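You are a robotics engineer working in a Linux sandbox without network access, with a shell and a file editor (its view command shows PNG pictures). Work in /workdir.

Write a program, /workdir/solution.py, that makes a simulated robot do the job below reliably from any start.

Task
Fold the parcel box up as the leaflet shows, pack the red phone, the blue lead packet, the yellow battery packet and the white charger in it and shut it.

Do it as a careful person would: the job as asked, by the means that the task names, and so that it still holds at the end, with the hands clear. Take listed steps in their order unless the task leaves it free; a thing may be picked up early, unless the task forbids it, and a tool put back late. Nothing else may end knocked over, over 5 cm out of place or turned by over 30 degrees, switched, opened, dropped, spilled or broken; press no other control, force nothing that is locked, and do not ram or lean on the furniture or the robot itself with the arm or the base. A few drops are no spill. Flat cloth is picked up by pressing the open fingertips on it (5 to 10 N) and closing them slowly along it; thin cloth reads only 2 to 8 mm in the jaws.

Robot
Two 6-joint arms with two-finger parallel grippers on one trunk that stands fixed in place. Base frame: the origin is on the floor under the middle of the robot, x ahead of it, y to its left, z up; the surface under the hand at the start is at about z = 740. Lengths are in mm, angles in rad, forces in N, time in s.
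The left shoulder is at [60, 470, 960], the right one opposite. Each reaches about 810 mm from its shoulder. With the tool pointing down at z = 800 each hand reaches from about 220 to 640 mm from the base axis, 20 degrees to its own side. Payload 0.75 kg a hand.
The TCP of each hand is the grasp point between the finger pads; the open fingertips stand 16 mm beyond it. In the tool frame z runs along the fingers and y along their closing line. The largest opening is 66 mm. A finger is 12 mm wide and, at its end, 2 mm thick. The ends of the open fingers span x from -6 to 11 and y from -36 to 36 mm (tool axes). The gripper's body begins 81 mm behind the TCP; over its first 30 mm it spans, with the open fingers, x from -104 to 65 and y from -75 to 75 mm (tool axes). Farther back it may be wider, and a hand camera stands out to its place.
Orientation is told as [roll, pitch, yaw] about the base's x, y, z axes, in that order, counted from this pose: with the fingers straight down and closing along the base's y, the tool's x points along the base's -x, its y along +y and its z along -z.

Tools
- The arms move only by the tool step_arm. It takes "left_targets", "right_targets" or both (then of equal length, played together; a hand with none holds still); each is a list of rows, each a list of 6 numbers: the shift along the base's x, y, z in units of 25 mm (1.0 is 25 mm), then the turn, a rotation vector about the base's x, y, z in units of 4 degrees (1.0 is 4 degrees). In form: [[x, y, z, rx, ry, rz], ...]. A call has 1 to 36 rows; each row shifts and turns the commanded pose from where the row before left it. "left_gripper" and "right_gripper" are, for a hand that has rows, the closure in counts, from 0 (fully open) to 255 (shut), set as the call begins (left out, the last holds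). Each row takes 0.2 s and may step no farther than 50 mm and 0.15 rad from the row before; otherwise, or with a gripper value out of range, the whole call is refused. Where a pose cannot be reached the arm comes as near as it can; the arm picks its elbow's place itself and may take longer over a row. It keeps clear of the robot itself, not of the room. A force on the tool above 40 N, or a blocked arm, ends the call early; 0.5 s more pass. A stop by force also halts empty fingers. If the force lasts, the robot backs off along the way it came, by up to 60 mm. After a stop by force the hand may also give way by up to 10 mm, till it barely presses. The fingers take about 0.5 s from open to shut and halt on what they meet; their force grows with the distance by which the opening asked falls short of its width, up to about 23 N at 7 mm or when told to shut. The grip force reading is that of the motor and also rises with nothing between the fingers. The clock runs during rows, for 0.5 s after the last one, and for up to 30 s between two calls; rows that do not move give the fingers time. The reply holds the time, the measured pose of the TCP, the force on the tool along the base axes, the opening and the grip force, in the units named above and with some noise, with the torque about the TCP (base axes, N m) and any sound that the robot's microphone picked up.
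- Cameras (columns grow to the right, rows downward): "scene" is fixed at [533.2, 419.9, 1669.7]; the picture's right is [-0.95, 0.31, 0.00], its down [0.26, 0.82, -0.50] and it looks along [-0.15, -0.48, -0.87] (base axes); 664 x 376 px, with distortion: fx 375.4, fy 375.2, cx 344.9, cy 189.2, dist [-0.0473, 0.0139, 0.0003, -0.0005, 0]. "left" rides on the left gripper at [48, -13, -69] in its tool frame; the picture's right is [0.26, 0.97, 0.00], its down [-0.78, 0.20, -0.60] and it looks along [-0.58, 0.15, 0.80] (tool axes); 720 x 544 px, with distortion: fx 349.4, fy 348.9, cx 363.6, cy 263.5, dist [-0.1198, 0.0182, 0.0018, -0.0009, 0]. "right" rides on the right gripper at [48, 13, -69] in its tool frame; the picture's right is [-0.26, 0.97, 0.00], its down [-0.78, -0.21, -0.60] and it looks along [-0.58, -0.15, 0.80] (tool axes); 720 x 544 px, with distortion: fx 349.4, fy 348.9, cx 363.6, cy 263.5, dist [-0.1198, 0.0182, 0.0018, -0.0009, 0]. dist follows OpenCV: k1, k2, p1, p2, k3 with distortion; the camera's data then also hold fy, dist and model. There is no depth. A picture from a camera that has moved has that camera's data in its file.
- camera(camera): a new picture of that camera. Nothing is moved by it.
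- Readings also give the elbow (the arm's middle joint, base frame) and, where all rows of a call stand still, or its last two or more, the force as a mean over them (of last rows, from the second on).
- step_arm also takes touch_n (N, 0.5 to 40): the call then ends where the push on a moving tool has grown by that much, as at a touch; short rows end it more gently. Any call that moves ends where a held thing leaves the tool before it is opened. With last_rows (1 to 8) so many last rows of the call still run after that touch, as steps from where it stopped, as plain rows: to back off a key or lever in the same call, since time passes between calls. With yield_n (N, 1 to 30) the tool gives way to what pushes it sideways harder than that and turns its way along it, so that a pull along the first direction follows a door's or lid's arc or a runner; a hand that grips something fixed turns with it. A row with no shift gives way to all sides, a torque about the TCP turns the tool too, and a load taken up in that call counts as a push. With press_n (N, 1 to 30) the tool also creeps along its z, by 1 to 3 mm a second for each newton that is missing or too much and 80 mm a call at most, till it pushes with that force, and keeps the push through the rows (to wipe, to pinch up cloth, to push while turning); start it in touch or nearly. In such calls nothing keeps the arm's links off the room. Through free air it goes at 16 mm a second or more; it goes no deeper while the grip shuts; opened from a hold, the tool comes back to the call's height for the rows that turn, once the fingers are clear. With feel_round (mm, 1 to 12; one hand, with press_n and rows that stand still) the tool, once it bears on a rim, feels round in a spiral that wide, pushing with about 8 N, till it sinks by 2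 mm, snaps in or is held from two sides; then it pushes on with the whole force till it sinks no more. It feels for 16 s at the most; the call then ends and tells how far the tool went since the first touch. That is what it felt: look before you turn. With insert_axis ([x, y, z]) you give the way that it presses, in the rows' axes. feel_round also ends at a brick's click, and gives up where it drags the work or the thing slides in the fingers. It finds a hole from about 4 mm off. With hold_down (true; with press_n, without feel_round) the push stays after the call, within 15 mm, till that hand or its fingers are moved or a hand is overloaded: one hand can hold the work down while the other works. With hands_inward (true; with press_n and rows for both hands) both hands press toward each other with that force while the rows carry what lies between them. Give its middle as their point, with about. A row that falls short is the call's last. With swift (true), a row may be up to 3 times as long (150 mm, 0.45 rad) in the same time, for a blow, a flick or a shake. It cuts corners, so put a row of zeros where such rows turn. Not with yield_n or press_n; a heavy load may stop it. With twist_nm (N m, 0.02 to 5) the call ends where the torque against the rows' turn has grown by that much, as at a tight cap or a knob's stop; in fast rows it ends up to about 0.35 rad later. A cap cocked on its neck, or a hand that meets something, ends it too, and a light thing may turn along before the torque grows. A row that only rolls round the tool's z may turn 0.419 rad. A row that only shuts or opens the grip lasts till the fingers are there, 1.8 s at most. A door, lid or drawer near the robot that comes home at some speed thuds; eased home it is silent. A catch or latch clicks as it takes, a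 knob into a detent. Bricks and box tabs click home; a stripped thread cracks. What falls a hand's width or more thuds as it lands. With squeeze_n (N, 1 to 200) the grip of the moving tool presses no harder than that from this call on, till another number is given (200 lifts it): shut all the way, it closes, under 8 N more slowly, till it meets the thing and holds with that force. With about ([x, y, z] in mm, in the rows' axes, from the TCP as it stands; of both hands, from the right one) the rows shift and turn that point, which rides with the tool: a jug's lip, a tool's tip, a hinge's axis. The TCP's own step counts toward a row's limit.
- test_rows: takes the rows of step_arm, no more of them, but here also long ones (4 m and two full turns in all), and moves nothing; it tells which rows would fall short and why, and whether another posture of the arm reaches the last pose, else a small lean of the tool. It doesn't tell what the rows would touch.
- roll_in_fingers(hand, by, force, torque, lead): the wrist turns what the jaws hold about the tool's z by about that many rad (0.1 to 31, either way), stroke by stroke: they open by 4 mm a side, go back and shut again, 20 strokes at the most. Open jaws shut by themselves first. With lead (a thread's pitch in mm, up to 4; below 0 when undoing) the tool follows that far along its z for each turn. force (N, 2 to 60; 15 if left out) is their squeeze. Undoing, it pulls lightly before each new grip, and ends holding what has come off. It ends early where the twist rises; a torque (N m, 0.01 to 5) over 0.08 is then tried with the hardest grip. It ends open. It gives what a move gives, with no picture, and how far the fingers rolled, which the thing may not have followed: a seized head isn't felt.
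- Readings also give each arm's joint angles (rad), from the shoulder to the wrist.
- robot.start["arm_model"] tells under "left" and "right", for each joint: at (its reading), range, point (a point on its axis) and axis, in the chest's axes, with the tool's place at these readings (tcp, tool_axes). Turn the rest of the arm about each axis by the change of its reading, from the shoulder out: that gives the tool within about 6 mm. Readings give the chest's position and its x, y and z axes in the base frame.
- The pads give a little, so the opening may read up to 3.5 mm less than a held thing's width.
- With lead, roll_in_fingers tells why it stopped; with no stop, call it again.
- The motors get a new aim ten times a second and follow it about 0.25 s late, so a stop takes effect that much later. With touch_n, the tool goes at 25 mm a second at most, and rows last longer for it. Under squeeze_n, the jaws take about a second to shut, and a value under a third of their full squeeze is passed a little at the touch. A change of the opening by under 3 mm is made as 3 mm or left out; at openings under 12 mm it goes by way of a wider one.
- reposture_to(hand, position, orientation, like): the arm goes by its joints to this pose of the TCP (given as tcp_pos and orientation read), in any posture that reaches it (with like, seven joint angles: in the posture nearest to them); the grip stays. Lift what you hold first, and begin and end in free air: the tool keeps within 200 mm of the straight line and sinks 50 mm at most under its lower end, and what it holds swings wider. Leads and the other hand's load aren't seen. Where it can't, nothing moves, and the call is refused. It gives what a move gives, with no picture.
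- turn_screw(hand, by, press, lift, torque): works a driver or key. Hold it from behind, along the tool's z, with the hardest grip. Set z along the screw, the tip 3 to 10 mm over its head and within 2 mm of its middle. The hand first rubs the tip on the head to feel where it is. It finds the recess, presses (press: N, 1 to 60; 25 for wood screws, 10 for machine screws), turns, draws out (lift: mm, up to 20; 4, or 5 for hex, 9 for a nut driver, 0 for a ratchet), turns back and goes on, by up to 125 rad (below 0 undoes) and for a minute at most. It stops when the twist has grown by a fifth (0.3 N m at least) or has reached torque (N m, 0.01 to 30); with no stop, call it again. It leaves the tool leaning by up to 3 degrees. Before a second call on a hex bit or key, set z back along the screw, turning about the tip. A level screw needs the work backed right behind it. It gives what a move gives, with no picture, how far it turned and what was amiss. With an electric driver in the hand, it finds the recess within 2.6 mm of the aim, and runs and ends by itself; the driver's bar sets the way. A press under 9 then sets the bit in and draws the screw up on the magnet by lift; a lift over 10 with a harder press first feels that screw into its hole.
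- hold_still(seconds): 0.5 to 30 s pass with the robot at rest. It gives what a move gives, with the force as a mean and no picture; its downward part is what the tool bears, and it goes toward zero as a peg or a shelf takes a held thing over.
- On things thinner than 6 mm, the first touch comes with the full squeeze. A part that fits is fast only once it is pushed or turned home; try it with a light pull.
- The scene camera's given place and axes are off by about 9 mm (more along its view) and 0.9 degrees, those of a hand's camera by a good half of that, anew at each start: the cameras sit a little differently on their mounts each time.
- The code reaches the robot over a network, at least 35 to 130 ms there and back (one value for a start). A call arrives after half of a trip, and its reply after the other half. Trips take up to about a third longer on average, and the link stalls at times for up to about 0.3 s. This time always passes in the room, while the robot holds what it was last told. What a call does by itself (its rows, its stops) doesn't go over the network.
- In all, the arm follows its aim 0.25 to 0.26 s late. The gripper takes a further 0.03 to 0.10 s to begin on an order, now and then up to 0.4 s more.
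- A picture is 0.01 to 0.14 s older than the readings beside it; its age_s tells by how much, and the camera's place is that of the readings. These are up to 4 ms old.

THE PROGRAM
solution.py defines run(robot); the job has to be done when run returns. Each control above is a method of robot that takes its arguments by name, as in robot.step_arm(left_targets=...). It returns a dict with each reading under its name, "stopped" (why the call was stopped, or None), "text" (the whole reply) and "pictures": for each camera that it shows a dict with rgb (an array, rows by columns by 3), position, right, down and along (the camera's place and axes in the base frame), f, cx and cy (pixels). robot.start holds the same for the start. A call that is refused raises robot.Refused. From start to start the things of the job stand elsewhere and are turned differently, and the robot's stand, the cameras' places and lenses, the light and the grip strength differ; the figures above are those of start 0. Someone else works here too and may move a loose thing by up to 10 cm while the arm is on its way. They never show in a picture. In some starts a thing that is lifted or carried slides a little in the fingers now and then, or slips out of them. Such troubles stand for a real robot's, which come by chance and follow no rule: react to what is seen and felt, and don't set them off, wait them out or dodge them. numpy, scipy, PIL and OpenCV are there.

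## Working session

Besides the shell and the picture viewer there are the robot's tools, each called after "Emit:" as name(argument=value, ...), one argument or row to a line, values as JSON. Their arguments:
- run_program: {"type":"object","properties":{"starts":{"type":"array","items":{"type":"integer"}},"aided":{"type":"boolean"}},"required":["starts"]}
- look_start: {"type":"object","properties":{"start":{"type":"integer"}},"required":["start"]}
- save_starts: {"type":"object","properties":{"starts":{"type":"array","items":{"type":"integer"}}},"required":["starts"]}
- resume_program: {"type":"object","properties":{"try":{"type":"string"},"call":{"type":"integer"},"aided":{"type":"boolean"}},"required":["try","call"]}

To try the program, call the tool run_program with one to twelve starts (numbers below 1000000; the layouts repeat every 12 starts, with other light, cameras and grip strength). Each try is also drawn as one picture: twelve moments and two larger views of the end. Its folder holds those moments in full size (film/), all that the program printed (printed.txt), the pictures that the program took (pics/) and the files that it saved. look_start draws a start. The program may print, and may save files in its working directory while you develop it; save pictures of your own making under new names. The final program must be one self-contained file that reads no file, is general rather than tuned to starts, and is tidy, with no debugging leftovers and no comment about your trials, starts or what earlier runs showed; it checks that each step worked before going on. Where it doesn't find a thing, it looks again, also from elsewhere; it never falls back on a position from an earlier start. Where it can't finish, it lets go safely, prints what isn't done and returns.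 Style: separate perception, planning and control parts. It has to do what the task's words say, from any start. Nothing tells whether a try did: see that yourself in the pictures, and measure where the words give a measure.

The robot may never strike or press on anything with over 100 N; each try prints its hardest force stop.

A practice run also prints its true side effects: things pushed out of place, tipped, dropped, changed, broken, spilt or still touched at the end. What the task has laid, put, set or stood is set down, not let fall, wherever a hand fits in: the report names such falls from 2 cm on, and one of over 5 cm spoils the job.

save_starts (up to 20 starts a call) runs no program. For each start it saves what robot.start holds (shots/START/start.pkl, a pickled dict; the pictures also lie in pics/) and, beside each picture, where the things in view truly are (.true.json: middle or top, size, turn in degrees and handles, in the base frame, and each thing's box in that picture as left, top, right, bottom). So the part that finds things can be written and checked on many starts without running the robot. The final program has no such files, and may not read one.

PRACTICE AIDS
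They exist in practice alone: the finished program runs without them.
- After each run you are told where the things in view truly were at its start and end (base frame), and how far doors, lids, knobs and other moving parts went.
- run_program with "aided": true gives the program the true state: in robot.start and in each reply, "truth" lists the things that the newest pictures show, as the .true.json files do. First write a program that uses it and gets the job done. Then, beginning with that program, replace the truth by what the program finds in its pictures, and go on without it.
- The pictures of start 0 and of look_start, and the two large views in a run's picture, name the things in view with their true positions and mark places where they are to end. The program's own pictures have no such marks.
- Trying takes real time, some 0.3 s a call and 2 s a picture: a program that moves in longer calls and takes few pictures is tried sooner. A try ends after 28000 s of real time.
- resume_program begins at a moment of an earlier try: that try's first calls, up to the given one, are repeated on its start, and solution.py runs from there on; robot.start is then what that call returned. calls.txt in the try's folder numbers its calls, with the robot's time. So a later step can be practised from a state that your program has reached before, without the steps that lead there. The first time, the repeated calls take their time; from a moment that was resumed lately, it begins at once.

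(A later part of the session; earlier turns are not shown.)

```bash
cd /workdir && head -100 runs/054_start7/log.txt | cut -c1-170
```

```text
== 0 find the box and the things #0 t0
#14 find_on_table ('red phone', True, array([288., 367.,  84.]), None, ([289.0, 369.0, 748.0], -99.0, 0))
#14 find_on_table ('blue lead packet', True, array([417., 271., 146.]), None, ([414.0, 263.0, 750.0], 144.0, 0))
#14 find_on_table ('yellow battery packet', True, array([571., 376.,  22.]), None, ([570.0, 366.0, 748.0], 21.0, 0))
#14 find_on_table ('white charger', True, array([305., 284.,  54.]), None, ([302.0, 276.0, 752.0], 53.0, 0))
== 1 fold up the right side #14 t75
#17 look r ok d[6. 8. 1.] 
#18   r [-0. -4. 12.] e[-0. -1.  2.] F[-4. -3.  3.] ff[0. 0. 0.] w66 g0
#19   r [ 1. -3.  2.] e[ 1.  1. -0.] F[ 1.  1. 22.] ff[  0.   0. -16.] w66 g0
#19 hold [('right', 'base', 0, 0, 270, 0, 0)] [380.  -5. 188.]
#21   r [ 2. -4. 91.] e[ 2. -1. -1.] F[ 2.  1. -4.] ff[0. 0. 0.] w66 g0
#22 look r ok d[6. 7. 0.] 
#22 drag [('right', 'base', 0, 0, 270, 0, 0)] [380.  -5. 188.] [ 428. -130.  188.] got [ 427. -123.  186.]
#25 look l ok d[6. 6. 0.] 
#26   l [-17. -61.  14.] e[ 1.  0. -1.] F[ 6. -9.  3.] ff[0. 0. 0.] w66 g0
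#27   l [-18. -61.   7.] e[ 0.  1. -0.] F[-6. 10. 20.] ff[  0.   0. -19.] w66 g0
#27 hold [('left', 'base', -18, -68.0, 90.0, 33, 0)] [ 427. -124.  186.]
#29 look r ok d[5. 8. 0.] 
#30   r [130.  49.   9.] e[ 1.  0. -1.] F[-1. -0.  3.] ff[0. 0. 0.] w66 g0
#31   r [130.  50.   2.] e[1. 1. 1.] F[-2. -1. 24.] ff[  0.   0. -20.] w66 g0
#32   r [126.  50.   2.] e[-0.  1.  1.] F[13.  6. 28.] ff[ -4.  -0. -22.] w58 g16
#33   r [123.  50.  17.] e[ 3.  1. -1.] F[15.  7. 29.] ff[ -4.  -0. -22.] w52 g17
#34   r [127.  50.   9.] e[ 3.  1. -0.] F[-3. -2.  3.] ff[ 0.  0. -4.] w52 g5
#35   r [130.  49.  45.] e[ 1. -0. -1.] F[ 2.  1. -5.] ff[0. 0. 0.] w66 g0
#36 look r ok d[6. 8. 1.] rs=16
#38 look r ok d[6. 7. 1.] rs=16
#39   r [131.  49.  16.] e[1. 0. 0.] F[-2. -2.  3.] ff[0. 0. 0.] w66 g0
#40   r [35. 48. 28.] e[ 4. -1.  4.] F[16.  7. 13.] ff[0. 0. 0.] w66 g1
#41   r [33. 48. 25.] e[ 2. -1.  2.] F[13.  5. 12.] ff[-3.  0. -4.] w66 g2
#42   r [32. 48. 25.] e[ 1. -1.  1.] F[13.  3. 12.] ff[-4.  1. -5.] w66 g2
#43   r [32. 48. 24.] e[ 1. -1.  1.] F[12.  3. 11.] ff[-5.  1. -6.] w66 g1
#44   r [31. 48. 24.] e[ 0. -1.  0.] F[12.  1. 10.] ff[-5.  1. -6.] w66 g2
#45   r [31. 48. 23.] e[ 0. -1. -0.] F[10.  1. 10.] ff[-5.  1. -6.] w66 g1
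#46   r [31. 48. 23.] e[-0. -1. -0.] F[11.  2.  9.] ff[-5.  1. -6.] w66 g1
#47   r [32. 48. 25.] e[ 1. -1.  1.] F[ 2.  1. -2.] ff[0. 0. 0.] w66 g1
#48   r [ 83.  49. 101.] e[-0. -0. -1.] F[-7. -5. -2.] ff[0. 0. 0.] w66 g0
#49 look r ok d[6. 7. 1.] rs=89 rbe=-21 rfe=-21
== 2 fold up the left side #49 t211
#50   l [ -19. -107.   83.] e[-1. -0.  0.] F[-6.  9. -3.] ff[0. 0. 0.] w66 g0
#53 look r ok d[6. 8. 1.] rs=89 rfe=-21
#54   r [-1. -3. 12.] e[-1. -0.  1.] F[-3. -1.  2.] ff[0. 0. 0.] w66 g0
#55   r [-1. -3.  2.] e[-1.  0. -0.] F[ 4.  2. 21.] ff[  0.   0. -16.] w65 g0
#55 hold [('right', 'base', 0, 0, 270, 0, 0)] [ 428. -121.  187.]
#57   r [ 1. -4. 91.] e[ 1. -1. -1.] F[ 1.  1. -6.] ff[0. 0. 0.] w66 g0
#58 look r ok d[6. 8. 0.] rs=88 rfe=-21
#58 drag [('right', 'base', 0, 0, 270, 0, 0)] [ 428. -121.  187.] [ 392. -175.  187.] got [ 395. -169.  189.]
#61 look l ok d[5. 8. 1.] rs=88 rfe=-21
#62   l [  59. -173.   10.] e[ 2. -1. -1.] F[-1.  1.  2.] ff[0. 0. 0.] w12 g0
#63   l [  59. -173.    2.] e[ 2. -1. -1.] F[-1.  6. 23.] ff[  0.   0. -16.] w12 g0
#65 look r ok d[6. 6. 1.] rbe=-21 rfe=-21
#66   r [  0. 168.  10.] e[ 0.  1. -0.] F[-2. -1.  3.] ff[0. 0. 0.] w12 g0
#67   r [  0. 168.   3.] e[0. 1. 0.] F[-0.  1. 22.] ff[  0.   0. -16.] w12 g0
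#67 hold [('left', 'inner wall', 60, -170, 225, 0, 0), ('right', 'lid', 0, 170, 270, 0, 0)] [ 395. -171.  190.]
#69   l [  58. -171.   91.] e[ 1.  1. -1.] F[-1.  1. -4.] ff[0. 0. 0.] w12 g0
#70   r [ -0. 168.  92.] e[-0.  1. -0.] F[ 1.  0. -4.] ff[0. 0. 0.] w12 g0
#71 look l ok d[-3.  7. -2.] rbe=-21 rfe=-21
#71 drag [('left', 'inner wall', 60, -170, 225, 0, 0), ('right', 'lid', 0, 170, 270, 0, 0)] [ 395. -169.  189.] [ 404. -160.  180.] got [ 396. -159.  179.]
#73 look l ok d[5. 9. 1.] rs=88 rbe=-21 rfe=-21
#74   l [ 18. -63.  15.] e[-0. -1. -0.] F[ 6. -9.  3.] ff[0. 0. 0.] w66 g0
#75   l [ 16. -61.   7.] e[-2. -0.  1.] F[-7. 12. 20.] ff[  0.   0. -19.] w66 g0
#75 hold [('left', 'base', 18, -68.0, 90.0, 33, 0)] [ 404. -157.  182.]
#77 look r ok d[6. 6. 1.] rs=88 rfe=-21
#78   r [-129.   49.    9.] e[ 0.  0. -0.] F[-2. -1.  3.] ff[0. 0. 0.] w66 g0
#79   r [-129.   50.    1.] e[-0.  1. -0.] F[-6. -3. 24.] ff[  0.   0. -20.] w66 g1
#80   r [-127.   50.    1.] e[-0.  1. -0.] F[-12.  -1.  21.] ff[  4.  -0. -22.] w60 g16
#81   r [-122.   52.   19.] e[-2.  3.  2.] F[-15.  -2.   9.] ff[  4.  -0. -22.] w46 g11
#82   r [-127.   53.   10.] e[-2.  4.  1.] F[7. 6. 7.] ff[ 0.  0. -4.] w45 g4
#83   r [-129.   50.   46.] e[-0.  1. -0.] F[ 2.  1. -5.] ff[0. 0. 0.] w66 g0
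#84 look r ok d[9. 5. 1.] rs=88 rfe=-21 ls=15(32)
#86 look r ok d[8. 4. 1.] rs=88 rfe=-21 ls=15(31)
#87   r [-125.   50.   31.] e[-1.  1.  1.] F[-3. -1.  3.] ff[0. 0. 0.] w66 g0
#88   r [-32.  49.  26.] e[-1. -0.  3.] F[-4. -3.  2.] ff[0. 0. 0.] w66 g0
#89   r [-28.  50.  20.] e[ 3.  1. -3.] F[-3. -2.  3.] ff[ 1.  0. -3.] w66 g0
#90   r [-29.  49.  22.] e[ 2.  0. -2.] F[-0. -1. -3.] ff[-1. -1. -1.] w66 g0
#91   r [-33.  49.  26.] e[-2. -0.  2.] F[ 1.  1. -4.] ff[-2. -1.  1.] w66 g0
#92   r [-33.  48.  26.] e[-2. -1.  2.] F[ 2.  1. -1.] ff[-1. -0. -1.] w66 g0
#93   r [-29.  50.  21.] e[ 2.  2. -2.] F[-1. -2.  2.] ff[ 0.  0. -2.] w66 g0
#94   r [-31.  49.  21.] e[ 0. -0. -3.] F[-2. -2. -3.] ff[-1. -1. -1.] w66 g0
#95   r [-33.  47.  24.] e[-2. -2.  1.] F[ 3.  1. -5.] ff[-1. -1.  1.] w66 g0
#96   r [-32.  48.  25.] e[-1. -1.  1.] F[-3. -2. -2.] ff[-0.  0.  0.] w66 g0
#97   r [-30.  50.  24.] e[1. 1. 0.] F[-1. -0.  2.] ff[ 1.  1. -1.] w66 g0
#98   r [-30.  50.  23.] e[ 1.  1. -0.] F[-1. -1.  2.] ff[ 1.  1. -1.] w66 g0
#99   r [-29.  50.  23.] e[ 1.  2. -0.] F[ 0. -1.  2.] ff[ 1.  1. -1.] w66 g0
#100   r [-29.  51.  23.] e[ 2.  2. -0.] F[ 0. -0.  1.] ff[ 1.  1. -1.] w66 g0
#101   r [-28.  50.  23.] e[ 2.  1. -1.] F[ 3.  2. -0.] ff[0. 0. 0.] w66 g0
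#102   r [-82.  49. 102.] e[ 2. -0. -0.] F[10.  5. -1.] ff[0. 0. 0.] w66 g0
#103 look r BAD d[8. 4. 1.] rs=88 rbe=-21 rfe=-21 ls=16(90?) lbe=0(-20?) lfe=0(-20?)
#105 look r BAD d[8. 4. 1.] rs=88 rbe=-21 rfe=-21 ls=16(90?) lbe=0(-20?) lfe=0(-20?)
#107 look r BAD d[8. 4. 1.] rs=88 rbe=-21 rfe=-21 ls=16(90?) lbe=0(-20?) lfe=0(-20?)
#109 look r ok d[7. 6. 1.] rs=88 rbe=-21 rfe=-21 ls=16(38) lbe=0(-8) lfe=0(-20?)
#109 hold [('left', 'base', 18, -68.0, 90.0, 33, 0)] [ 401. -160.  181.]
#111 look r ok d[6. 5. 1.] rs=88 rbe=-21 rfe=-21 ls=16(36) lbe=0(-7) lfe=-0(-20?)
#112   r [-122.   55.   35.] e[-1.  0.  0.] F[-2. -1.  3.] ff[0. 0. 0.] w66 g0
#113   r [-31.  55.  25.] e[-0.  0.  1.] F[-4. -1.  2.] ff[0. 0. 0.] w66 g0
#114   r [-28.  56.  22.] e[ 3.  1. -2.] F[-3. -1.  2.] ff[ 0. -0. -1.] w66 g0
#115   r [-28.  56.  22.] e[ 3.  1. -2.] F[ 2.  1. -2.] ff[-1. -1.  0.] w66 g0
#116   r [-33.  53.  26.] e[-2. -2.  3.] F[ 0. -0. -4.] ff[-3. -1.  2.] w66 g0
#117   r [-31.  57.  24.] e[-0.  1.  1.] F[3. 2. 3.] ff[-1. -0. -0.] w66 g0
#118   r [-31.  57.  24.] e[-0.  2.  0.] F[3. 1. 3.] ff[-1. -0. -0.] w66 g0
#119   r [-31.  57.  24.] e[-0.  2.  0.] F[2. 2. 2.] ff[-1. -0. -0.] w66 g0
```

```bash
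cd /workdir && sed -n 1,440p src/b_perception.py; cat dev/relook.py
```

```text
# ======================================================================================
# Perception
# ======================================================================================

ARM = {"left": slice(0, 26), "right": slice(26, 52)}
SPOT, HEIGHT = slice(52, 55), 55
HINGE = {name: 56 + k for k, name in enumerate(HINGES)}
STATE_SIZE = 56 + len(HINGES)


def sample(image, uv):
    return ndimage.map_coordinates(image, [uv[..., 1], uv[..., 0]], order=1, mode="nearest")


def disc(radius):
    return cv2.getStructuringElement(cv2.MORPH_ELLIPSE, (2 * radius + 1, 2 * radius + 1))


def grow(mask, radius):
    return cv2.dilate(mask.astype(np.uint8), disc(radius)) > 0


def shrink(mask, radius):
    return cv2.erode(mask.astype(np.uint8), disc(radius)) > 0


def grey_balance(rgb, gains=None):
    """Channel gains that make the table, the commonest near-grey in a picture, neutral."""
    pixels = cv2.blur(rgb, (5, 5))[::5, ::5].reshape(-1, 3).astype(float) + 1
    pixels = pixels[(pixels.mean(1) > 60) & (pixels.max(1) < 245)]
    tint = np.log(pixels[:, [0, 2]] / pixels[:, [1]])
    if gains is None:
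        counts, xs, ys = np.histogram2d(*tint.T, bins=25, range=[[-0.15, 0.2], [-0.2, 0.15]])
        i, j = np.unravel_index(ndimage.gaussian_filter(counts, 1).argmax(), counts.shape)
        centre = np.array([xs[i], ys[j]])
    else:
        centre = -np.log(gains[[0, 2]])
    for _ in range(3):
        near = np.linalg.norm(tint - centre, axis=1) < 0.04
        if near.mean() > 0.1:
            centre = tint[near].mean(0)
    return np.exp(-np.array([centre[0], 0, centre[1]]))


class View:
    """A hand camera's picture, free of distortion and colour cast, with the posture it was taken in."""

    BORDER = 50

    def __init__(self, side, picture, joints, widths, gains):
        self.side, self.joints, self.widths = side, joints, widths
        axes = np.array([picture["right"], picture["down"], picture["along"]], float).T
        tip = tip_pose(side, joints[side])
        self.mount = Pose(tip.R.T @ (np.array(picture["position"]) - tip.p), tip.R.T @ turn(turn_vector(axes)))
        self.focal = np.array([picture["f"], picture.get("fy", picture["f"])])
        self.centre = np.array([picture["cx"], picture["cy"]]) + self.BORDER
        self.shape = tuple(n + 2 * self.BORDER for n in picture["rgb"].shape[:2])
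        lens = [np.array([[self.focal[0], 0, self.centre[0] - b], [0, self.focal[1], self.centre[1] - b], [0, 0, 1]])
                for b in (self.BORDER, 0)]
        maps = cv2.initUndistortRectifyMap(lens[0], np.array(picture.get("dist", [0.0] * 5)), None, lens[1],
                                           self.shape[::-1], cv2.CV_32FC1)
        rgb = cv2.remap(picture["rgb"].astype("f4"), *maps, cv2.INTER_LINEAR, borderMode=cv2.BORDER_REPLICATE)
        self.framed = cv2.remap(np.ones(picture["rgb"].shape[:2], np.uint8), *maps, cv2.INTER_NEAREST) > 0
        red, green, blue = np.moveaxis(cv2.GaussianBlur(rgb, (0, 0), 0.8) * gains.astype("f4"), 2, 0)
        total = red + green + blue + 12
        self.light = np.log(total)
        self.warm = (red - blue) / total
        self.green = (green - (red + blue) / 2) / total
        self.hidden = ~self.framed

    def camera(self, calibration):
        mount = compose(self.mount, Pose(calibration[CAMERA], turn(calibration[CAMERA_TURN])))
        return compose(tip_pose(self.side, self.joints[self.side], calibration), mount)

    def project(self, camera, points):
        local = (points - camera.p) @ camera.R
        return local[..., :2] / np.maximum(local[..., 2:], 1) * self.focal + self.centre, local[..., 2]

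    def rays(self, camera, uv):
        """The pixels' rays, scaled so that a length along them is a depth."""
        return np.concatenate([(uv - self.centre) / self.focal, np.ones(uv.shape[:-1] + (1,))], -1) @ camera.R.T

    def covered(self, camera, bodies, step=1):
        """The pixels, each step-th of them, that the bodies cover."""
        mask = np.zeros((-(-self.shape[0] // step), -(-self.shape[1] // step)), np.uint8)
        for solid, pose in bodies:
            corners = place(pose, solid.corners)
            uv, depth = self.project(camera, corners)
            if depth.min() < 10:
                cuts = [a + (b - a) * (da - 10) / (da - db) for a, da in zip(corners, depth)
                        for b, db in zip(corners, depth) if da >= 10 > db]
                uv = self.project(camera, np.array([*corners[depth >= 10], *cuts]).reshape(-1, 3))[0]
            if len(uv) > 2:
                cv2.fillConvexPoly(mask, cv2.convexHull((uv * (8 / step)).astype(np.int32)), 1, shift=3)
        return mask > 0

    def shows(self, uv, mask=None):
        """Whether the pixels lie in the picture and clear of the robot (or in the given mask)."""
        u, v = np.rint(uv[..., 0]).astype(int), np.rint(uv[..., 1]).astype(int)
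        inside = (u >= 0) & (v >= 0) & (u < self.shape[1]) & (v < self.shape[0])
        return inside & (~self.hidden if mask is None else mask)[v * inside, u * inside]

    def card(self):
        """+1 where a pixel has the colour of card, -1 where it has not, 0 where it doesn't tell."""
        telling = ~self.hidden & (self.warm < 0.4) & (self.warm > -0.1) & (self.green > -0.05)
        return np.clip((self.warm - 0.09) / 0.04, -1, 1) * telling


Edges = namedtuple("Edges", "points owner edge uv normal depth on_table")


def trace_edges(view, camera, bodies, owners, table):
    """Points on the visible outlines of the bodies numbered in owners; on_table marks those seen against it."""
    eyes = [(camera.p - pose.p) @ pose.R for _, pose in bodies]
    found = []
    for k in owners:
        solid, pose = bodies[k]
        keep = solid.outline(eyes[k])
        points = place(pose, solid.points[keep])
        uv, depth = view.project(camera, points)
        along = view.project(camera, points + 0.5 * solid.tangents[keep] @ pose.R.T)[0] - uv
        inward = view.project(camera, points + 0.01 * (place(pose, solid.corners).mean(0) - points))[0] - uv
        normal = along[:, ::-1] * [1, -1] / (np.linalg.norm(along, axis=1, keepdims=True) + 1e-9)
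        normal *= -np.sign((normal * inward).sum(1, keepdims=True))
        found.append((points, np.full(len(uv), k), 1024 * k + solid.edges[keep], uv, normal, depth))
    points, owner, edge, uv, normal, depth = map(np.concatenate, zip(*found))
    keep = (depth > 30) & view.shows(uv + 3 * normal) & view.shows(uv - 3 * normal)
    points, owner, edge, uv, normal, depth = (a[keep] for a in (points, owner, edge, uv, normal, depth))
    rays = view.rays(camera, np.concatenate([uv + k * normal for k in (-2.5, 1, 5)]))
    nearest = np.min([solid.hit(eye, rays @ pose.R) for (solid, pose), eye in zip(bodies, eyes)], 0)
    inner, outer, farther = nearest.reshape(3, -1)
    clear = np.isinf(outer) & np.isinf(farther)
    keep = (inner > depth - 12) & (clear | (np.minimum(outer, farther) > depth + 8))
    clear &= table.lies_behind(camera.p, rays[2 * len(uv):])
    return Edges(*(a[keep] for a in (points, owner, edge, uv, normal, depth, clear)))


def edge_profiles(view, edges, reach):
    """Offsets along each edge point's normal, and how much of an edge the picture shows at them."""
    offsets = np.arange(-reach - 3, reach + 4)
    across = edges.uv[:, None] + offsets[:, None] * edges.normal[:, None]
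    grid = across + np.arange(-4, 5, 2)[:, None, None, None] * (edges.normal[:, None, ::-1] * [1, -1])
    light, warm = (ndimage.gaussian_filter1d(sample(image, grid), 1.0, axis=2, order=1)
                   for image in (view.light, view.warm))
    against_table = -warm.mean(0) / 0.012
    against_any = 0.6 * np.hypot(light.mean(0) / 0.02, warm.mean(0) / 0.012) + 0.4 * np.abs(light).mean(0) / 0.02
    strength = np.where(edges.on_table[:, None], against_table, against_any)
    return offsets, strength * view.shows(across) * (np.abs(offsets) <= reach)


def best_offsets(offsets, strength, spread):
    """Where each profile peaks, nearer peaks being preferred, and how high."""
    rows = np.arange(len(strength))
    rank = np.sqrt(np.maximum(strength, 0)) * np.exp(-0.5 * (offsets / spread[:, None]) ** 2)
    rank[:, 1:-1] *= (strength[:, 1:-1] >= strength[:, 2:]) & (strength[:, 1:-1] >= strength[:, :-2])
    k = np.clip(rank.argmax(1), 1, len(offsets) - 2)
    a, b, c = strength[rows, k - 1], strength[rows, k], strength[rows, k + 1]
    return offsets[k] + np.clip(0.5 * (a - c) / np.minimum(a - 2 * b + c, -1e-6), -1, 1), b


def climb(score, spot, steps, directions=np.eye(3)):
    """Pattern search for the best spot near the given one."""
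    spot = np.array(spot, float)
    best = score(spot)
    for step in steps:
        moves = np.concatenate([directions, -directions]) * step
        for _ in range(12):
            scores = [score(spot + move) for move in moves]
            if max(scores) <= best:
                break
            best, spot = max(scores), spot + moves[np.argmax(scores)]
    return spot, best


class TableMap:
    """Where the bare table top has been seen, and what has to be taken to stand elsewhere."""

    CELL, LOW, SHAPE = 5.0, np.array([50.0, -800.0]), (170, 320)

    def __init__(self):
        self.height = TABLE
        self.bare = self.inset = None
        self.headroom = np.full(self.SHAPE, 100.0)

    def cells(self):
        xy = self.LOW + self.CELL * np.stack(np.indices(self.SHAPE), -1)
        return np.concatenate([xy, np.full(self.SHAPE + (1,), self.height)], -1)

    def index(self, points):
        return np.clip(np.rint((points[..., :2] - self.LOW) / self.CELL), 0, np.array(self.SHAPE) - 1).astype(int)

    def at(self, grid, points):
        index = self.index(points)
        return grid[index[..., 0], index[..., 1]]

    def lies_behind(self, eye, rays):
        if self.bare is None:
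            return np.ones(rays.shape[:-1], bool)
        reach = (self.height - eye[2]) / np.minimum(rays[..., 2:], -1e-3)
        return self.at(self.bare, eye + reach * rays)

    def under(self, bodies):
        mask = np.zeros(self.SHAPE, np.uint8)
        for solid, pose in bodies:
            corners = (place(pose, solid.corners)[:, 1::-1] - self.LOW[::-1]) / self.CELL
            cv2.fillConvexPoly(mask, cv2.convexHull((corners * 8).astype(np.int32)), 1, shift=3)
        return mask > 0

    def survey(self, sightings, blank, things, height):
        """Spreads out from the blank over all that is smooth and grey in the (view, camera) sightings."""
        self.height = height
        cells, known = self.cells(), self.under(blank)
        patches = []
        for view, camera in sightings:
            uv, depth = view.project(camera, cells)
            seen = view.shows(uv) & (depth > 50) & (np.linalg.norm(cells - camera.p, axis=-1) < 800)
            labels = ndimage.label(plain_grey(view))[0]
            patches.append(seen * labels[tuple(np.rint(uv[..., ::-1] * seen[..., None]).astype(int).transpose(2, 0, 1))])
        bare = np.zeros(self.SHAPE, bool)
        seeds = grow(known, 3) & ~grow(known, 1)
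        for _ in range(4):
            for patch in patches:
                hits, sizes = np.bincount(patch[seeds], minlength=patch.max() + 1), np.bincount(patch.ravel())
                bare |= (patch > 0) & ((hits > 15) & ((hits > 0.15 * sizes) | (hits > 60)))[patch]
            seeds |= shrink(bare, 1)
        filled = shrink(grow(bare | known | grow(self.under(things), 2), 3), 3)
        islands = ndimage.label(filled)[0]
        island = islands == np.bincount(islands[known]).argmax()
        hull = cv2.convexHull(np.argwhere(island & bare)[:, ::-1].astype(np.int32))
        self.bare = island & (cv2.fillConvexPoly(np.zeros(self.SHAPE, np.uint8), hull, 1) > 0)
        self.inset = (ndimage.distance_transform_edt(self.bare) - ndimage.distance_transform_edt(~self.bare)) * self.CELL
        blocked = ~self.bare & (np.cumsum(shrink(self.bare, 4), 0) > 0) | ~self.bare.any(0) & (cells[..., 0] > 350)
        self.headroom = (ndimage.distance_transform_edt(~blocked) - ndimage.distance_transform_edt(blocked)) * self.CELL

    def clearance(self, points):
        """How far points are from what stands beyond the bare table, taken to be low at its rim and to rise."""
        beside, above = self.at(self.headroom, points), points[..., 2] - self.height
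        return np.maximum(beside, np.maximum((above - 80 + 2 * np.minimum(beside, 0)) / 2.2, above - 300))


def plain_grey(view):
    light = cv2.GaussianBlur(view.light, (0, 0), 1.2)
    slope = np.hypot(*np.gradient(light))
    warm, green = (cv2.GaussianBlur(image, (0, 0), 2) for image in (view.warm, view.green))
    grey = (np.abs(warm - 0.005) < 0.045) & (np.abs(green) < 0.022) & ~view.hidden
    return shrink(grey & (slope < 0.018), 1)


def thing_colour(view, name):
    """+1 where a pixel has the thing's colour, -1 where it has not, 0 where it doesn't tell."""
    if name == "white charger":
        grey = (np.abs(view.warm - 0.01) < 0.08) & (np.abs(view.green) < 0.03) & ~view.hidden
        ground = grey | (view.card() > 0)
        around = [cv2.blur(image.astype("f4"), (151, 151)) for image in (view.light * ground, ground)]
        excess = view.light - around[0] / np.maximum(around[1], 1e-3)
        evidence = np.where(grey, np.clip((excess - 0.09) / 0.06, -1, 1), -1)
    elif name == "blue lead packet":
        evidence = np.clip((-view.warm - 0.08) / 0.05, -1, 1)
    elif name == "yellow battery packet":
        evidence = np.clip(np.minimum(view.warm - 0.2, view.green - 0.05) / 0.03, -1, 1)
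    else:
        faint = ndimage.label(shrink(grow((view.warm > 0.02) & (view.green < -0.022), 2), 2))[0]
        strong = np.bincount(faint[(view.warm > 0.13) & (view.green < -0.08)], minlength=faint.max() + 1)
        evidence = np.where((faint > 0) & (strong > 30)[faint], 1.0, -1.0)
    filled = np.zeros(view.shape, np.uint8)
    blobs = shrink(grow((evidence > 0.3) & ~view.hidden, 2), 2).astype(np.uint8)
    outlines = cv2.findContours(blobs, cv2.RETR_EXTERNAL, cv2.CHAIN_APPROX_SIMPLE)[0]
    for outline in outlines:
        cv2.fillConvexPoly(filled, cv2.convexHull(outline), 1)
    return np.where(filled, 1.0, evidence) * ~view.hidden


class ThingFinder:
    """Matches one thing's shape to its colour in one view."""

    def __init__(self, name, view, camera, height):
        self.name, self.view, self.camera, self.height = name, view, camera, height
        self.evidence = thing_colour(view, name)
        self.coarse = cv2.blur(self.evidence, (2, 2))[::2, ::2]
        self.sides = np.maximum(self.coarse, 0 if name == "white charger" else -1)

    def masks(self, spot):
        pose = on_table(spot, self.height)
        return [self.view.covered(self.camera, [(solids[self.name], pose)], 2) for solids in (THING_TOPS, THING_SOLIDS)]

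    def score(self, spot):
        top, whole = self.masks(spot)
        return self.coarse[top].sum() + 0.6 * self.sides[whole & ~top].sum()

    def quality(self, spot):
        """How well (up to 1) the thing fits there, and how much of its top is in sight."""
        top, whole = self.masks(spot)
        corners = place(on_table(spot, self.height), THING_TOPS[self.name].points)
        uv, depth = self.view.project(self.camera, corners)
        shown = (self.view.shows(uv) & (depth > 50)).mean()
        if shown < 0.3 or top.sum() < 20:
            return 0.0, 0.0
        beside = grow(whole, 5) & ~grow(whole, 1)
        return self.coarse[top & (self.coarse != 0)].mean() - 1.5 * (self.coarse[beside] > 0).mean(), shown

    def refine(self, spot):
        return climb(self.score, spot, [(3, 3, 4), (1, 1, 1.5)])[0]

    def candidates(self, allowed):
        width, length, tall = THINGS[self.name].size
        labels = ndimage.label(self.evidence > 0.3)[0]
        areas = np.bincount(labels.ravel())
        for blob in np.flatnonzero(areas[1:] > 150) + 1:
            ray = self.view.rays(self.camera, np.argwhere(labels == blob).mean(0)[::-1])
            depth = (self.height + 0.75 * tall - self.camera.p[2]) / min(ray[2], -1e-3)
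            middle = self.camera.p + depth * ray
            if 0.15 < areas[blob] * depth ** 2 / (width * length * self.view.focal.prod()) < 3.5 and allowed(middle):
                starts = sorted(([*middle[:2], angle] for angle in range(0, 180, 20)), key=self.score)[-2:]
                yield max((self.refine(climb(self.score, start, [(8, 8, 10)])[0]) for start in starts), key=self.score)


def find_thing(name, sightings, height, allowed):
    """The spot of a thing at this height that the (view, camera) sightings agree on best, or None."""
    finders = [ThingFinder(name, view, camera, height) for view, camera in sightings]
    best, most = None, 0.1
    for finder in finders:
        for spot in finder.candidates(allowed):
            quality, shown = finder.quality(spot)
            if quality < 0.5:
                continue
            merit = 0.0
            for other in finders:
                if other.quality(spot)[1]:
                    agreement, part = other.quality(other.refine(spot))
                    merit += max(agreement - 0.5, -0.3) * part
            merit *= quality * shown ** 2 * (300 / np.linalg.norm(finder.camera.p - [*spot[:2], height])) ** 0.5
            if merit > most:
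                best, most = spot, merit
    return best


# The range of a hinge that has yet to be seen, the angle that the views so far point to, and how strongly.
Guess = namedtuple("Guess", "low high angle credit")


class Belief:
    """A Gaussian estimate of both arms' calibration, the box's place and its hinge angles."""

    def __init__(self):
        self.x = np.zeros(STATE_SIZE)
        self.x[HEIGHT] = TABLE
        self.P = np.diag(np.r_[CALIBRATION_SIGMA, CALIBRATION_SIGMA, 30, 30, 8, 3, [0.3] * len(HINGES)] ** 2)
        self.postures = {}
        self.table = TableMap()
        self.things, self.packed = {}, {}
        self.unsure = {}

    @property
    def spot(self):
        return self.x[SPOT].copy()

    @property
    def frame(self):
        return on_table(self.x[SPOT], self.x[HEIGHT])

    def calibration(self, side):
        return self.x[ARM[side]]

    def angle(self, hinge):
        return self.x[HINGE[hinge]]

    def angles(self, x=None):
        return dict(zip(HINGES, (self.x if x is None else x)[HEIGHT + 1:]))

    def doubt(self, hinge):
        return np.sqrt(self.P[HINGE[hinge], HINGE[hinge]])

    def box_bodies(self, x=None):
        x = self.x if x is None else x
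        poses = panel_poses(self.angles(x), on_table(x[SPOT], x[HEIGHT]))
        return [(PANELS[name].solid, poses[name]) for name in PANELS]

    def thing_bodies(self):
        return [(THING_SOLIDS[name], on_table(spot, self.x[HEIGHT])) for name, spot in self.things.items()]

    def packed_bodies(self, x):
        frame = on_table(x[SPOT], x[HEIGHT])
        return [(THING_SOLIDS[name], compose(frame, on_table(spot, CARD))) for name, spot in self.packed.items()]

    def loosen(self, index, sigma):
        index = np.arange(STATE_SIZE)[index]
        self.P[index, index] += np.square(sigma)

    def expect(self, hinge, angle, sigma):
        """Replaces what is known of a hinge."""
        k = HINGE[hinge]
        self.P[k], self.P[:, k] = 0, 0
        self.x[k], self.P[k, k] = angle, sigma ** 2

    def suppose(self, ranges):
        """Takes note of the (lowest, likeliest, highest) angles that hinges may have after work on them."""
        for hinge, (low, likely, high) in ranges.items():
            self.expect(hinge, likely, max((high - low) / 4, 2))
            self.unsure.pop(hinge, None)
            if high > low:
                self.unsure[hinge] = Guess(low, high, likely, 0.0)

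    def jostle(self):
        """Allows for what a touch of the box may do to it."""
        self.loosen(SPOT, (2.5, 2.5, 0.8))
        self.loosen(slice(HEIGHT + 1, None), np.where(np.abs(self.x[HEIGHT + 1:]) > 5, 1.5, 0.3))

    def mask_robot(self, view, load=None):
        camera = view.camera(self.calibration(view.side))
        bodies = {side: hand_bodies(tip_pose(side, view.joints[side], self.calibration(side)), view.widths[side])
                  for side in SIDES}
        held = [(load[0], compose(bodies[view.side][-1][1], load[1]))] if load else []
        own = view.covered(camera, bodies[view.side][:4] + held)
        other = view.covered(camera, bodies[OTHER[view.side]] + [(DECK, Pose(np.zeros(3), np.eye(3)))])
        black = (view.light < np.log(150)) & (np.abs(view.warm) < 0.08)
        near = grow(own | other, 25)
        view.hidden = grow(own | other | ~view.framed | grow(shrink(black & near, 3), 3), 4)

    def take_in(self, view, load=None):
        """Readies the belief for a new view: what was left of the arm's error fades with the change of posture."""
        q = view.joints[view.side]
        fade = np.exp(-np.linalg.norm((q - self.postures.get(view.side, q)) * [2, 2, 2, 1, 1, 0.5]))
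        rest = np.arange(STATE_SIZE)[ARM[view.side]][REST.start:]
        self.x[rest] *= fade
        self.P[rest] *= fade
        self.P[:, rest] *= fade
        self.loosen(rest, CALIBRATION_SIGMA[REST.start:] * np.sqrt(1.02 - fade ** 2))
        self.postures[view.side] = q
        self.mask_robot(view, load)

    def pixel_rates(self, view, x, edges, on_box):
        """How far each edge point moves along its normal, in pixels, for a change of each part of the state."""
        calibration = x[ARM[view.side]]
        camera = view.camera(calibration)
        slope = edges.normal * view.focal
        local = np.c_[slope, -(edges.normal * (edges.uv - view.centre)).sum(1)] / edges.depth[:, None]
        pull = local @ camera.R.T
        twists = []
"""replays logged looks: relook.py RUN_startS [n,n,...|u|all] [draw]"""
exec(open('/workdir/dev/lib.py').read())
import types,json,zlib,os
m=sys.modules['prog']=types.ModuleType('prog'); m.__dict__.update(globals())
def short(k): return ''.join(w[0] for w in k.split()) if ' ' in k else k
def load(run):
    d=f'/workdir/runs/{run}'; L=pickle.load(open(d+'/looks.pkl','rb'))
    f=sorted(glob.glob(d+'/task*.z'),key=os.path.getmtime)[-1]; table=pickle.loads(zlib.decompress(open(f,'rb').read()))[1][2]
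    pics=sorted(glob.glob(d+'/pics/*.png')); pics=[p for p in pics if 'scene' not in p]
    for l,f in zip(L[::-1],pics[::-1]): l['file']=f[:-3]+'json'; assert l['side'] in f
    return d,L,table
def look_of(d,l,table):
    cands=[l['file']]
    pic=json.load(open(cands[0])); pic['rgb']=cv2.imread(cands[0][:-4]+'png')[:,:,::-1].copy()
    v=View(l['side'],pic,l['joints'],l['widths'],l['gains']); b=Belief(); vars(b).update(pickle.loads(l['belief'])); vars(b.table).update(table)
    for k,g in b.unsure.items():
        if len(g)==2: b.unsure[k]=Guess(*g,b.angle(k),0.)
    return v,b
OFF={}
def report(b,T,keys): return ' '.join(f"{short(k)}={T[k]['now'] if k in T else np.nan:.0f}({b.angle(k):.0f}"+(f"?{b.unsure[k].angle:.0f}:{b.unsure[k].credit:.1f}" if k in b.unsure else '')+')' for k in keys)
if __name__=='__main__':
    d,L,table=load(sys.argv[1]); sel=sys.argv[2]; ims=[]
    for l in L:
        if sel not in('u','all') and l['n'] not in eval(sel+','): continue
        if sel=='u' and not pickle.loads(l['belief'])['unsure'] or l['n']<15: continue
        v,b=look_of(d,l,table)
        if v is None: print(l['n'],'no picture'); continue
        keys=list(b.unsure); t=time.process_time(); b.take_in(v,l['load']); r=b.update(v); T=l['truth']
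        keys+=[k for k in HINGES if k in T and k not in keys and abs(T[k]['now']-b.angle(k))>4]
        print(l['n'],l['side'][0],f'{r:.0f}',report(b,T,keys),f't{time.process_time()-t:.1f}',flush=True)
        if len(sys.argv)>3: ims.append(draw(b,v,tag=str(l['n'])))
    if ims: sheet(ims,min(3,len(ims)))
```

```bash
cd /workdir && python dev/relook.py 054_start7 36,84,86,109,122,124 draw; grep -n "look" runs/054_start9/log.txt | sed -n 1,40p | cut -c1-150
```

```text
36 r 49 rs=16(16) t0.3
84 r 41 ls=15(32) t0.3
86 r 43 ls=15(31) t0.1
109 r 78 ls=16(38) lbe=0(-8) lfe=0(-20?-11:2.5) t1.9
122 r 77 ls=16(50) lbe=0(-20?-1:2.2) lfe=-0(-20?-20:1.0) t1.9
124 r 62 lbe=0(-3) lfe=-0(-20?-20:2.0) ls=16(49) t0.6
7:#16 look l ok d[6. 3. 0.] 
11:#20 look r ok d[6. 4. 0.] 
18:#27 look r ok d[6. 2. 0.] rs=7
19:#29 look r ok d[6. 3. 0.] rs=7
31:#41 look r ok d[6. 3. 1.] rs=88 rbe=-17(-20?) rfe=-17
34:#45 look r ok d[6. 2. 1.] rs=88 rbe=-17(-20) rfe=-17
39:#50 look r ok d[7. 2. 1.] rs=88 rbe=-17(-20) rfe=-17
41:#53 look l ok d[7. 2. 1.] rs=88 rbe=-17(-20) rfe=-17
45:#57 look r ok d[6. 0. 0.] rs=88 rfe=-17
52:#64 look r ok d[ 9. -1.  1.] rs=87 rfe=-17 ls=12(34)
53:#66 look r ok d[ 8. -3.  0.] rs=87 rfe=-17 ls=12(32)
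66:#79 look r ok d[ 7.  1. -0.] rs=87 rbe=-17(-20) rfe=-17 ls=12(44) lbe=0(-20?) lfe=0(-20?)
68:#81 look r ok d[ 7. -0. -0.] rs=87 rfe=-17 ls=12(44) lbe=0(-20?) lfe=0(-20?)
87:#100 look r ok d[ 6. -0. -0.] rs=87 rbe=-17(-20) rfe=-17 ls=12(50) lbe=0(-20?) lfe=0(-20?)
89:#102 look r ok d[ 6. -0. -0.] rs=87 rfe=-17 ls=12(51) lbe=0(-2) lfe=0(-20?)
97:#110 look r ok d[ 6. -0. -0.] rs=87 rbe=-17(-21) rfe=-17 ls=12(50) lbe=0(-20?) lfe=0(-20?)
99:#112 look r ok d[ 6. -0. -0.] rs=87 rfe=-17 ls=12(51) lbe=0(-2) lfe=0(-20?)
108:#121 look r ok d[ 6. -0. -0.] rs=87 rbe=-17(-21) rfe=-17 ls=12(50) lbe=0(-20?) lfe=0(-20?)
```

View /workdir/w/a.png

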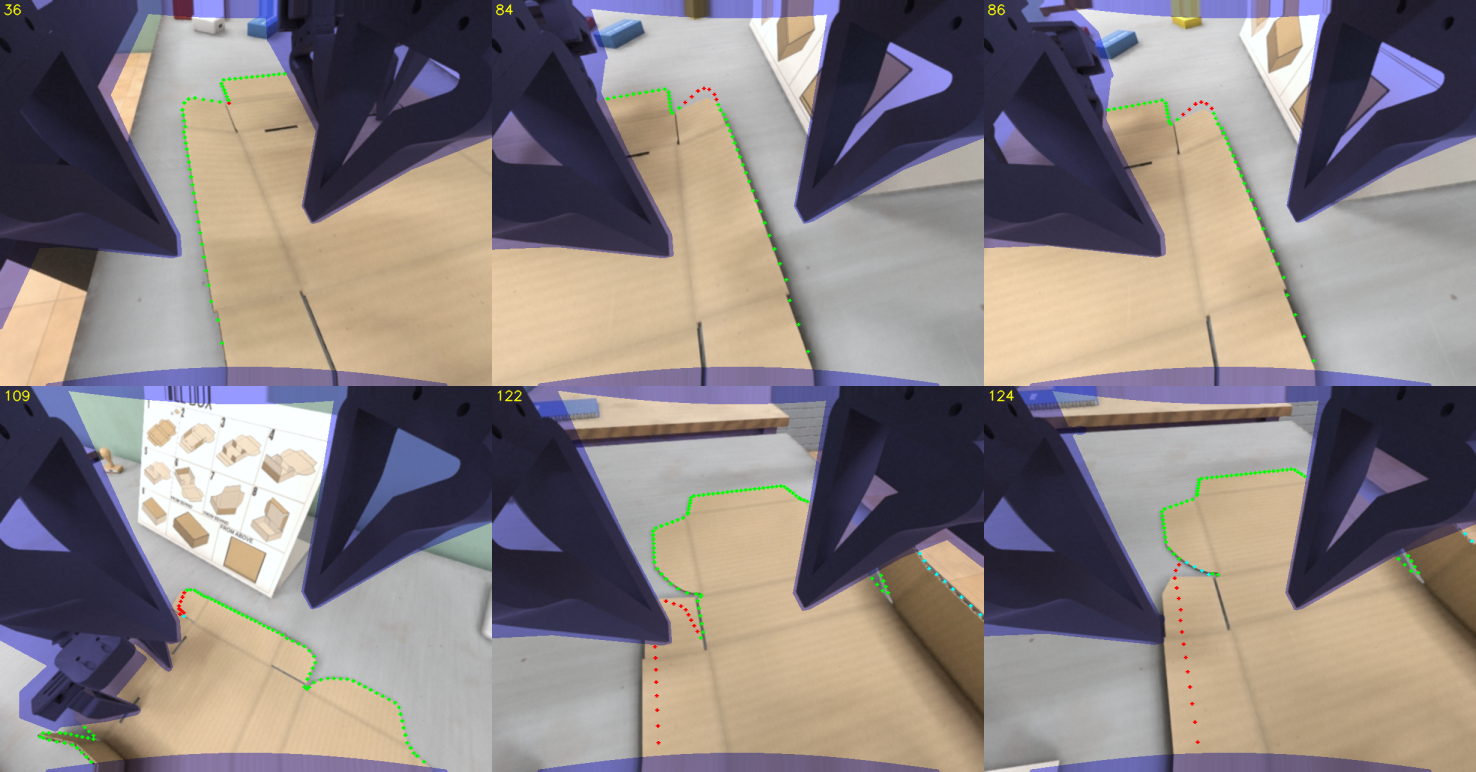

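```bash
cd /workdir && sed -n 440,690p src/b_perception.py
```

```text
        twists = []
        for k, sigma in enumerate(CALIBRATION_SIGMA * 1e-3):
            moved = view.camera(calibration + sigma * np.eye(26)[k])
            twists.append(np.r_[moved.p - camera.p, turn_vector(moved.R @ camera.R.T)] / sigma)
        rates = np.zeros((len(pull), STATE_SIZE))
        rates[:, ARM[view.side]] = -np.c_[pull, np.cross(edges.points - camera.p, pull)] @ np.array(twists).T
        if not on_box:
            rates[:, ARM[view.side]] *= np.isin(np.arange(26), np.arange(CAMERA.start, CAMERA_TURN.stop))
            return rates
        frame = on_table(x[SPOT], x[HEIGHT])
        rates[:, SPOT] = np.c_[pull[:, :2], np.radians(np.cross(edges.points - frame.p, pull)[:, 2])]
        rates[:, HEIGHT] = pull[:, 2]
        poses, names = panel_poses(self.angles(x), frame), np.array(list(PANELS))[edges.owner]
        for name in HINGES:
            hinge, axis = place(poses[name], [PANELS[name].hinge])[0], poses[name].R @ PANELS[name].axis
            rates[:, HINGE[name]] = np.radians(np.cross(edges.points - hinge, pull) @ axis) * np.isin(names, carried_by(name))
        return rates

    def fit(self, view, measure, start, reaches, on_box=True):
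        """The state and covariance that best explain the edges that measure(x, reach) finds."""
        x, P = start.copy(), self.P
        for reach in reaches:
            edges, offsets, strength = measure(x, reach)
            if len(edges.uv) < 4:
                break
            J = self.pixel_rates(view, x, edges, on_box)
            spread = np.clip(2 * np.sqrt(((J @ self.P) * J).sum(1)), 2.5, reach)
            miss, peak = best_offsets(offsets, strength, spread)
            mm = view.focal[0] / edges.depth
            alike = np.unique(edges.edge, return_inverse=True, return_counts=True)
            variance = (0.6 ** 2 + (0.2 * mm) ** 2 + alike[2][alike[1]] * (0.3 * mm) ** 2) * np.where(edges.on_table, 1, 2.5)
            weight = np.clip(peak - 0.7, 0, 1) / variance
            width = np.maximum(0.25 * spread, 0.7 * mm + 0.5)
            origin, residual = x, miss
            for _ in range(4):
                trust = weight / (1 + (residual / width) ** 2) ** (1 if reach > 6 else 2)
                P = np.linalg.solve(np.eye(STATE_SIZE) + self.P @ (J.T * trust) @ J, self.P)
                x = self.x + P @ (J.T * trust) @ (miss + J @ (origin - self.x))
                residual = miss - J @ (x - origin)
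        return x, (P + P.T) / 2

    def fit_fingers(self, view):
        """Places the camera on the hand by the outlines of the open fingers."""
        def measure(x, reach):
            calibration = x[ARM[view.side]]
            tip = tip_pose(view.side, view.joints[view.side], calibration)
            bodies = [(FINGER_ENDS[sign], finger_pose(tip, sign, view.widths[view.side])) for sign in (-1, 1)]
            edges = trace_edges(view, view.camera(calibration), bodies, (0, 1), TableMap())
            edges = Edges(*(a[(edges.points - tip.p) @ tip.R[:, 2] > -32] for a in edges))
            offsets = np.arange(-reach - 3, reach + 4)
            light = sample(view.light, edges.uv[:, None] + offsets[:, None] * edges.normal[:, None])
            dark_within = ndimage.minimum_filter1d(light, 7, axis=1) < np.log(230)
            rise = ndimage.gaussian_filter1d(np.exp(light), 1.0, axis=1, order=1)
            return edges, offsets, dark_within * rise / 12

        view.hidden = ~view.framed
        self.x, self.P = self.fit(view, measure, self.x, (36, 24, 14, 8, 5, 3), on_box=False)
        self.mask_robot(view)

    def fit_box(self, view, start, reaches, ignore=()):
        owners = [k for k, name in enumerate(PANELS) if name not in ignore]

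        def measure(x, reach):
            edges = trace_edges(view, view.camera(x[ARM[view.side]]), self.box_bodies(x), owners, self.table)
            return edges, *edge_profiles(view, edges, reach)

        return self.fit(view, measure, start, reaches)

    def support(self, view, x, names=tuple(PANELS)):
        """For each visible edge point of the panels, how well (0 to 1) the picture bears it out."""
        owners = [k for k, name in enumerate(PANELS) if name in names]
        edges = trace_edges(view, view.camera(x[ARM[view.side]]), self.box_bodies(x), owners, self.table)
        if not len(edges.uv):
            return edges, np.zeros(0)
        offsets, strength = edge_profiles(view, edges, 3)
        return edges, np.clip((strength * np.exp(-0.5 * (offsets / 3) ** 2)).max(1) / 1.5 - 0.33, 0, 1)

    def card_evidence(self, view, step):
        """The view's card colour, thinned out. The floor's colour is much the same, only a little less yellow."""
        card = cv2.blur(view.card(), (step, step))[::step, ::step]
        if self.table.bare is None:
            yellow = cv2.blur(view.green, (15, 15))[::step, ::step]
            return np.minimum(card, card * np.clip((yellow - 0.002) / 0.004, 0, 1) + (card < 0))
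        uv = np.stack(np.meshgrid(np.arange(0, view.shape[1], step), np.arange(0, view.shape[0], step)), -1)
        camera = view.camera(self.calibration(view.side))
        return np.where(self.table.lies_behind(camera.p, view.rays(camera, uv)), card, np.minimum(card, 0.3 * card))

    def misfit(self, view, x):
        """The share of the box's area in the picture on which picture and state clearly disagree."""
        camera = view.camera(x[ARM[view.side]])
        card = self.card_evidence(view, 4) * ~grow(view.covered(camera, self.packed_bodies(x) + self.thing_bodies(), 4), 3)
        model = view.covered(camera, self.box_bodies(x), 4)
        wrong = shrink(model & (card < -0.5), 1).sum()
        if self.table.bare is not None:
            wrong += shrink(~model & (card > 0.5), 1).sum()
        return wrong / max((model & (card != 0)).sum(), 500)

    def search_spots(self, views, shifts, turns, count):
        """The distinct spots, of all the shifts and turns, at which the box best covers the card in the views."""
        evidence = [(view, view.camera(self.calibration(view.side)), self.card_evidence(view, 8)) for view in views]
        poses = panel_poses(self.angles())
        bodies = [(PANELS[name].solid, poses[name]) for name in PANELS]

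        def score(spot):
            frame, total = on_table(spot, self.x[HEIGHT]), 0
            for view, camera, card in evidence:
                mask = view.covered(Pose((camera.p - frame.p) @ frame.R, frame.R.T @ camera.R), bodies, 8)
                total += card[mask].sum() - 0.7 * np.maximum(card[grow(mask, 4) & ~mask], 0).sum()
            return total

        def distinct(spots, shift, angle):
            kept = []
            for spot in spots:
                if all(np.hypot(*(spot - other)[:2]) > shift or abs(wrap(spot[2] - other[2])) > angle for other in kept):
                    kept.append(spot)
            return kept

        spots = sorted((self.spot + spot for spot in itertools.product(shifts, shifts, turns)), key=score, reverse=True)
        peaks = [climb(score, spot, [(20, 20, 8), (8, 8, 3), (3, 3, 1)])
                 for spot in distinct(spots[:150], 70, 25)[:3 * count]]
        return distinct([spot for spot, _ in sorted(peaks, key=lambda peak: -peak[1])], 30, 15)[:count]

    def search_hinges(self, view, x, hinges):
        """The angles of linked hinges that the view bears out best, and by how much each beats distant ones."""
        index = [HINGE[hinge] for hinge in hinges]
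        names = {name for hinge in hinges for name in carried_by(hinge)}
        low, high = np.array([self.unsure[hinge][:2] for hinge in hinges]).T
        camera, card = view.camera(x[ARM[view.side]]), self.card_evidence(view, 3)
        trial, tried = x.copy(), {}

        def score(angles):
            key = tuple(np.round(angles, 2))
            if (angles < low).any() or (angles > high).any():
                return -np.inf
            if key not in tried:
                trial[index], surprise = angles, angles - self.x[index]
                tried[key] = ((self.support(view, trial, names)[1] - 0.45).sum()
                              + card[view.covered(camera, self.box_bodies(trial), 3)].sum() / 40
                              + (1.5 * np.exp(-0.5 * (surprise / 7) ** 2) - 0.5 * (surprise / 30) ** 2).sum())
            return tried[key]

        each = (len(hinges) * 90 / np.prod(high - low)) ** (1 / len(hinges))
        grid = itertools.product(*(np.linspace(a, b, int((b - a) * min(each, 0.4)) + 2) for a, b in zip(low, high)))
        carries = np.array([[other in carried_by(hinge) for other in hinges] for hinge in hinges], float)
        starts = [np.clip(self.x[index], low, high), *sorted(map(np.array, grid), key=score)[-len(hinges) - 1:]]
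        best = max((climb(score, start, (4, 2, 1), np.linalg.inv(carries))[0] for start in starts), key=score)
        for move in np.concatenate([np.eye(len(hinges)), np.linalg.inv(carries)]):
            score(best + 10 * move), score(best - 10 * move)
        distant, scores = np.abs(np.array(list(tried)) - best) > 9, np.array(list(tried.values()))
        return best, [score(best) - scores[far].max(initial=score(best) - 9) for far in distant.T]

    def settle_hinges(self, view, x):
        """Sets the unsure hinges in x as the view suggests; returns the guesses for those that remain unsure."""
        guesses = {}
        for root in (name for name in HINGES if PANELS[name].parent == "base"):
            hinges = [name for name in carried_by(root) if name in self.unsure]
            for hinge, angle, lead in zip(hinges, *self.search_hinges(view, x, hinges)) if hinges else ():
                guess, x[HINGE[hinge]] = self.unsure[hinge], angle
                credit = lead + guess.credit * (1 if abs(angle - guess.angle) < 9 else -1)
                if credit > 2.5:
                    self.expect(hinge, angle, 4)
                else:
                    guesses[hinge] = guess._replace(angle=angle if credit > 0 else guess.angle, credit=abs(credit))
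        return guesses

    def update(self, view, search=False):
        """Corrects the belief by a view; returns how many edge points bear the result out, none if it fits badly.

        With search, a box that isn't where it was expected is looked for round about."""
        saved = self.x.copy(), self.P.copy()
        for lost in (False, True)[:1 + search]:
            if lost:
                self.x[SPOT] = self.search_spots([view], (-80, -40, 0, 40, 80), (-16, 0, 16), 1)[0]
                self.loosen(SPOT, (15, 15, 5))
            x, guesses, reaches = self.x, {}, (28, 18, 11, 7, 4, 3)
            if self.unsure:
                x = self.fit_box(view, x, (24, 14, 8, 5), [name for hinge in self.unsure for name in carried_by(hinge)])[0]
                guesses, reaches = self.settle_hinges(view, x), (10, 6, 4, 3)
            loose = [name for hinge in guesses for name in carried_by(hinge)]
            x, P = self.fit_box(view, x, reaches, loose)
            edges, borne = self.support(view, x, [name for name in PANELS if name not in loose])
            outline = borne[edges.on_table]
            if (self.misfit(view, x) < (0.15 if loose else 0.04) and outline.sum() + 2 > 0.7 * len(outline)
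                    and borne.sum() >= 30 * lost):
                self.x, self.P, self.unsure = x, P, guesses
                return borne.sum()
            self.x, self.P = saved[0].copy(), saved[1].copy()
        return 0

    def find_blank(self, views):
        """Looks for the flat blank anywhere before the robot; returns how many edge points bear it out."""
        self.x[SPOT] = 420, -60, 180
        for view in views:
            self.mask_robot(view)
        prior, results = (self.x.copy(), self.P.copy()), []

        def go_through(x, P, count):
            self.x, self.P, self.postures, total = x.copy(), P.copy(), {}, 0
            shown = [len(self.support(view, x)[1]) for view in views]
            for k in np.argsort(shown)[::-1][:count]:
                if shown[k] > 15:
                    self.take_in(views[k])
                    total += self.update(views[k], True)
            return total, self.x, self.P

        richest = sorted(views, key=lambda view: (view.card() > 0).sum())[-4:]
        for spot in self.search_spots(richest, range(-180, 181, 60), range(-180, 180, 20), 3):
            prior[0][SPOT] = spot
            results.append(go_through(*prior, 4))
        x = max(results, key=lambda result: result[0])[1]
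        return go_through(x, prior[1] * 0.5, len(views))[0]

    def sightings(self, views):
        for view in views:
            self.mask_robot(view)
        return [(view, view.camera(self.calibration(view.side))) for view in views]

    def map_table(self, views):
        self.table.survey(self.sightings(views), self.box_bodies(), self.thing_bodies(), self.x[HEIGHT])

    def find_on_table(self, name, views):
        """Looks for a thing on the table, beside the box and the other things; returns whether it was seen."""
        others = [body for other, body in zip(self.things, self.thing_bodies()) if other != name] + self.box_bodies()[:1]

        def allowed(point):
            free = all(solid.distance((point * [1, 1, 0] + [0, 0, pose.p[2]] - pose.p) @ pose.R) > 8 for solid, pose in others)
            return free and self.table.at(self.table.inset, point) > -50

        spot = find_thing(name, self.sightings(views), self.x[HEIGHT], allowed)
        if spot is not None:
            before = self.things.get(name, spot)[2]
            self.things[name] = np.r_[spot[:2], before + wrap(2 * (spot[2] - before)) / 2]
        return spot is not None

    def find_in_box(self, name, views):
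        """Looks for a thing on the floor of the box; returns whether it was seen."""
        frame = self.frame

        def allowed(point):
            return (np.abs((point - frame.p) @ frame.R)[:2] < (SIDE_X, BACK_Y)).all()

        spot = find_thing(name, self.sightings(views), self.x[HEIGHT] + CARD, allowed)
        if spot is not None:
            self.packed[name] = np.r_[(spot[:2] - frame.p[:2]) @ frame.R[:2, :2], spot[2] - self.spot[2]]
            self.things.pop(name, None)
        return spot is not None
```

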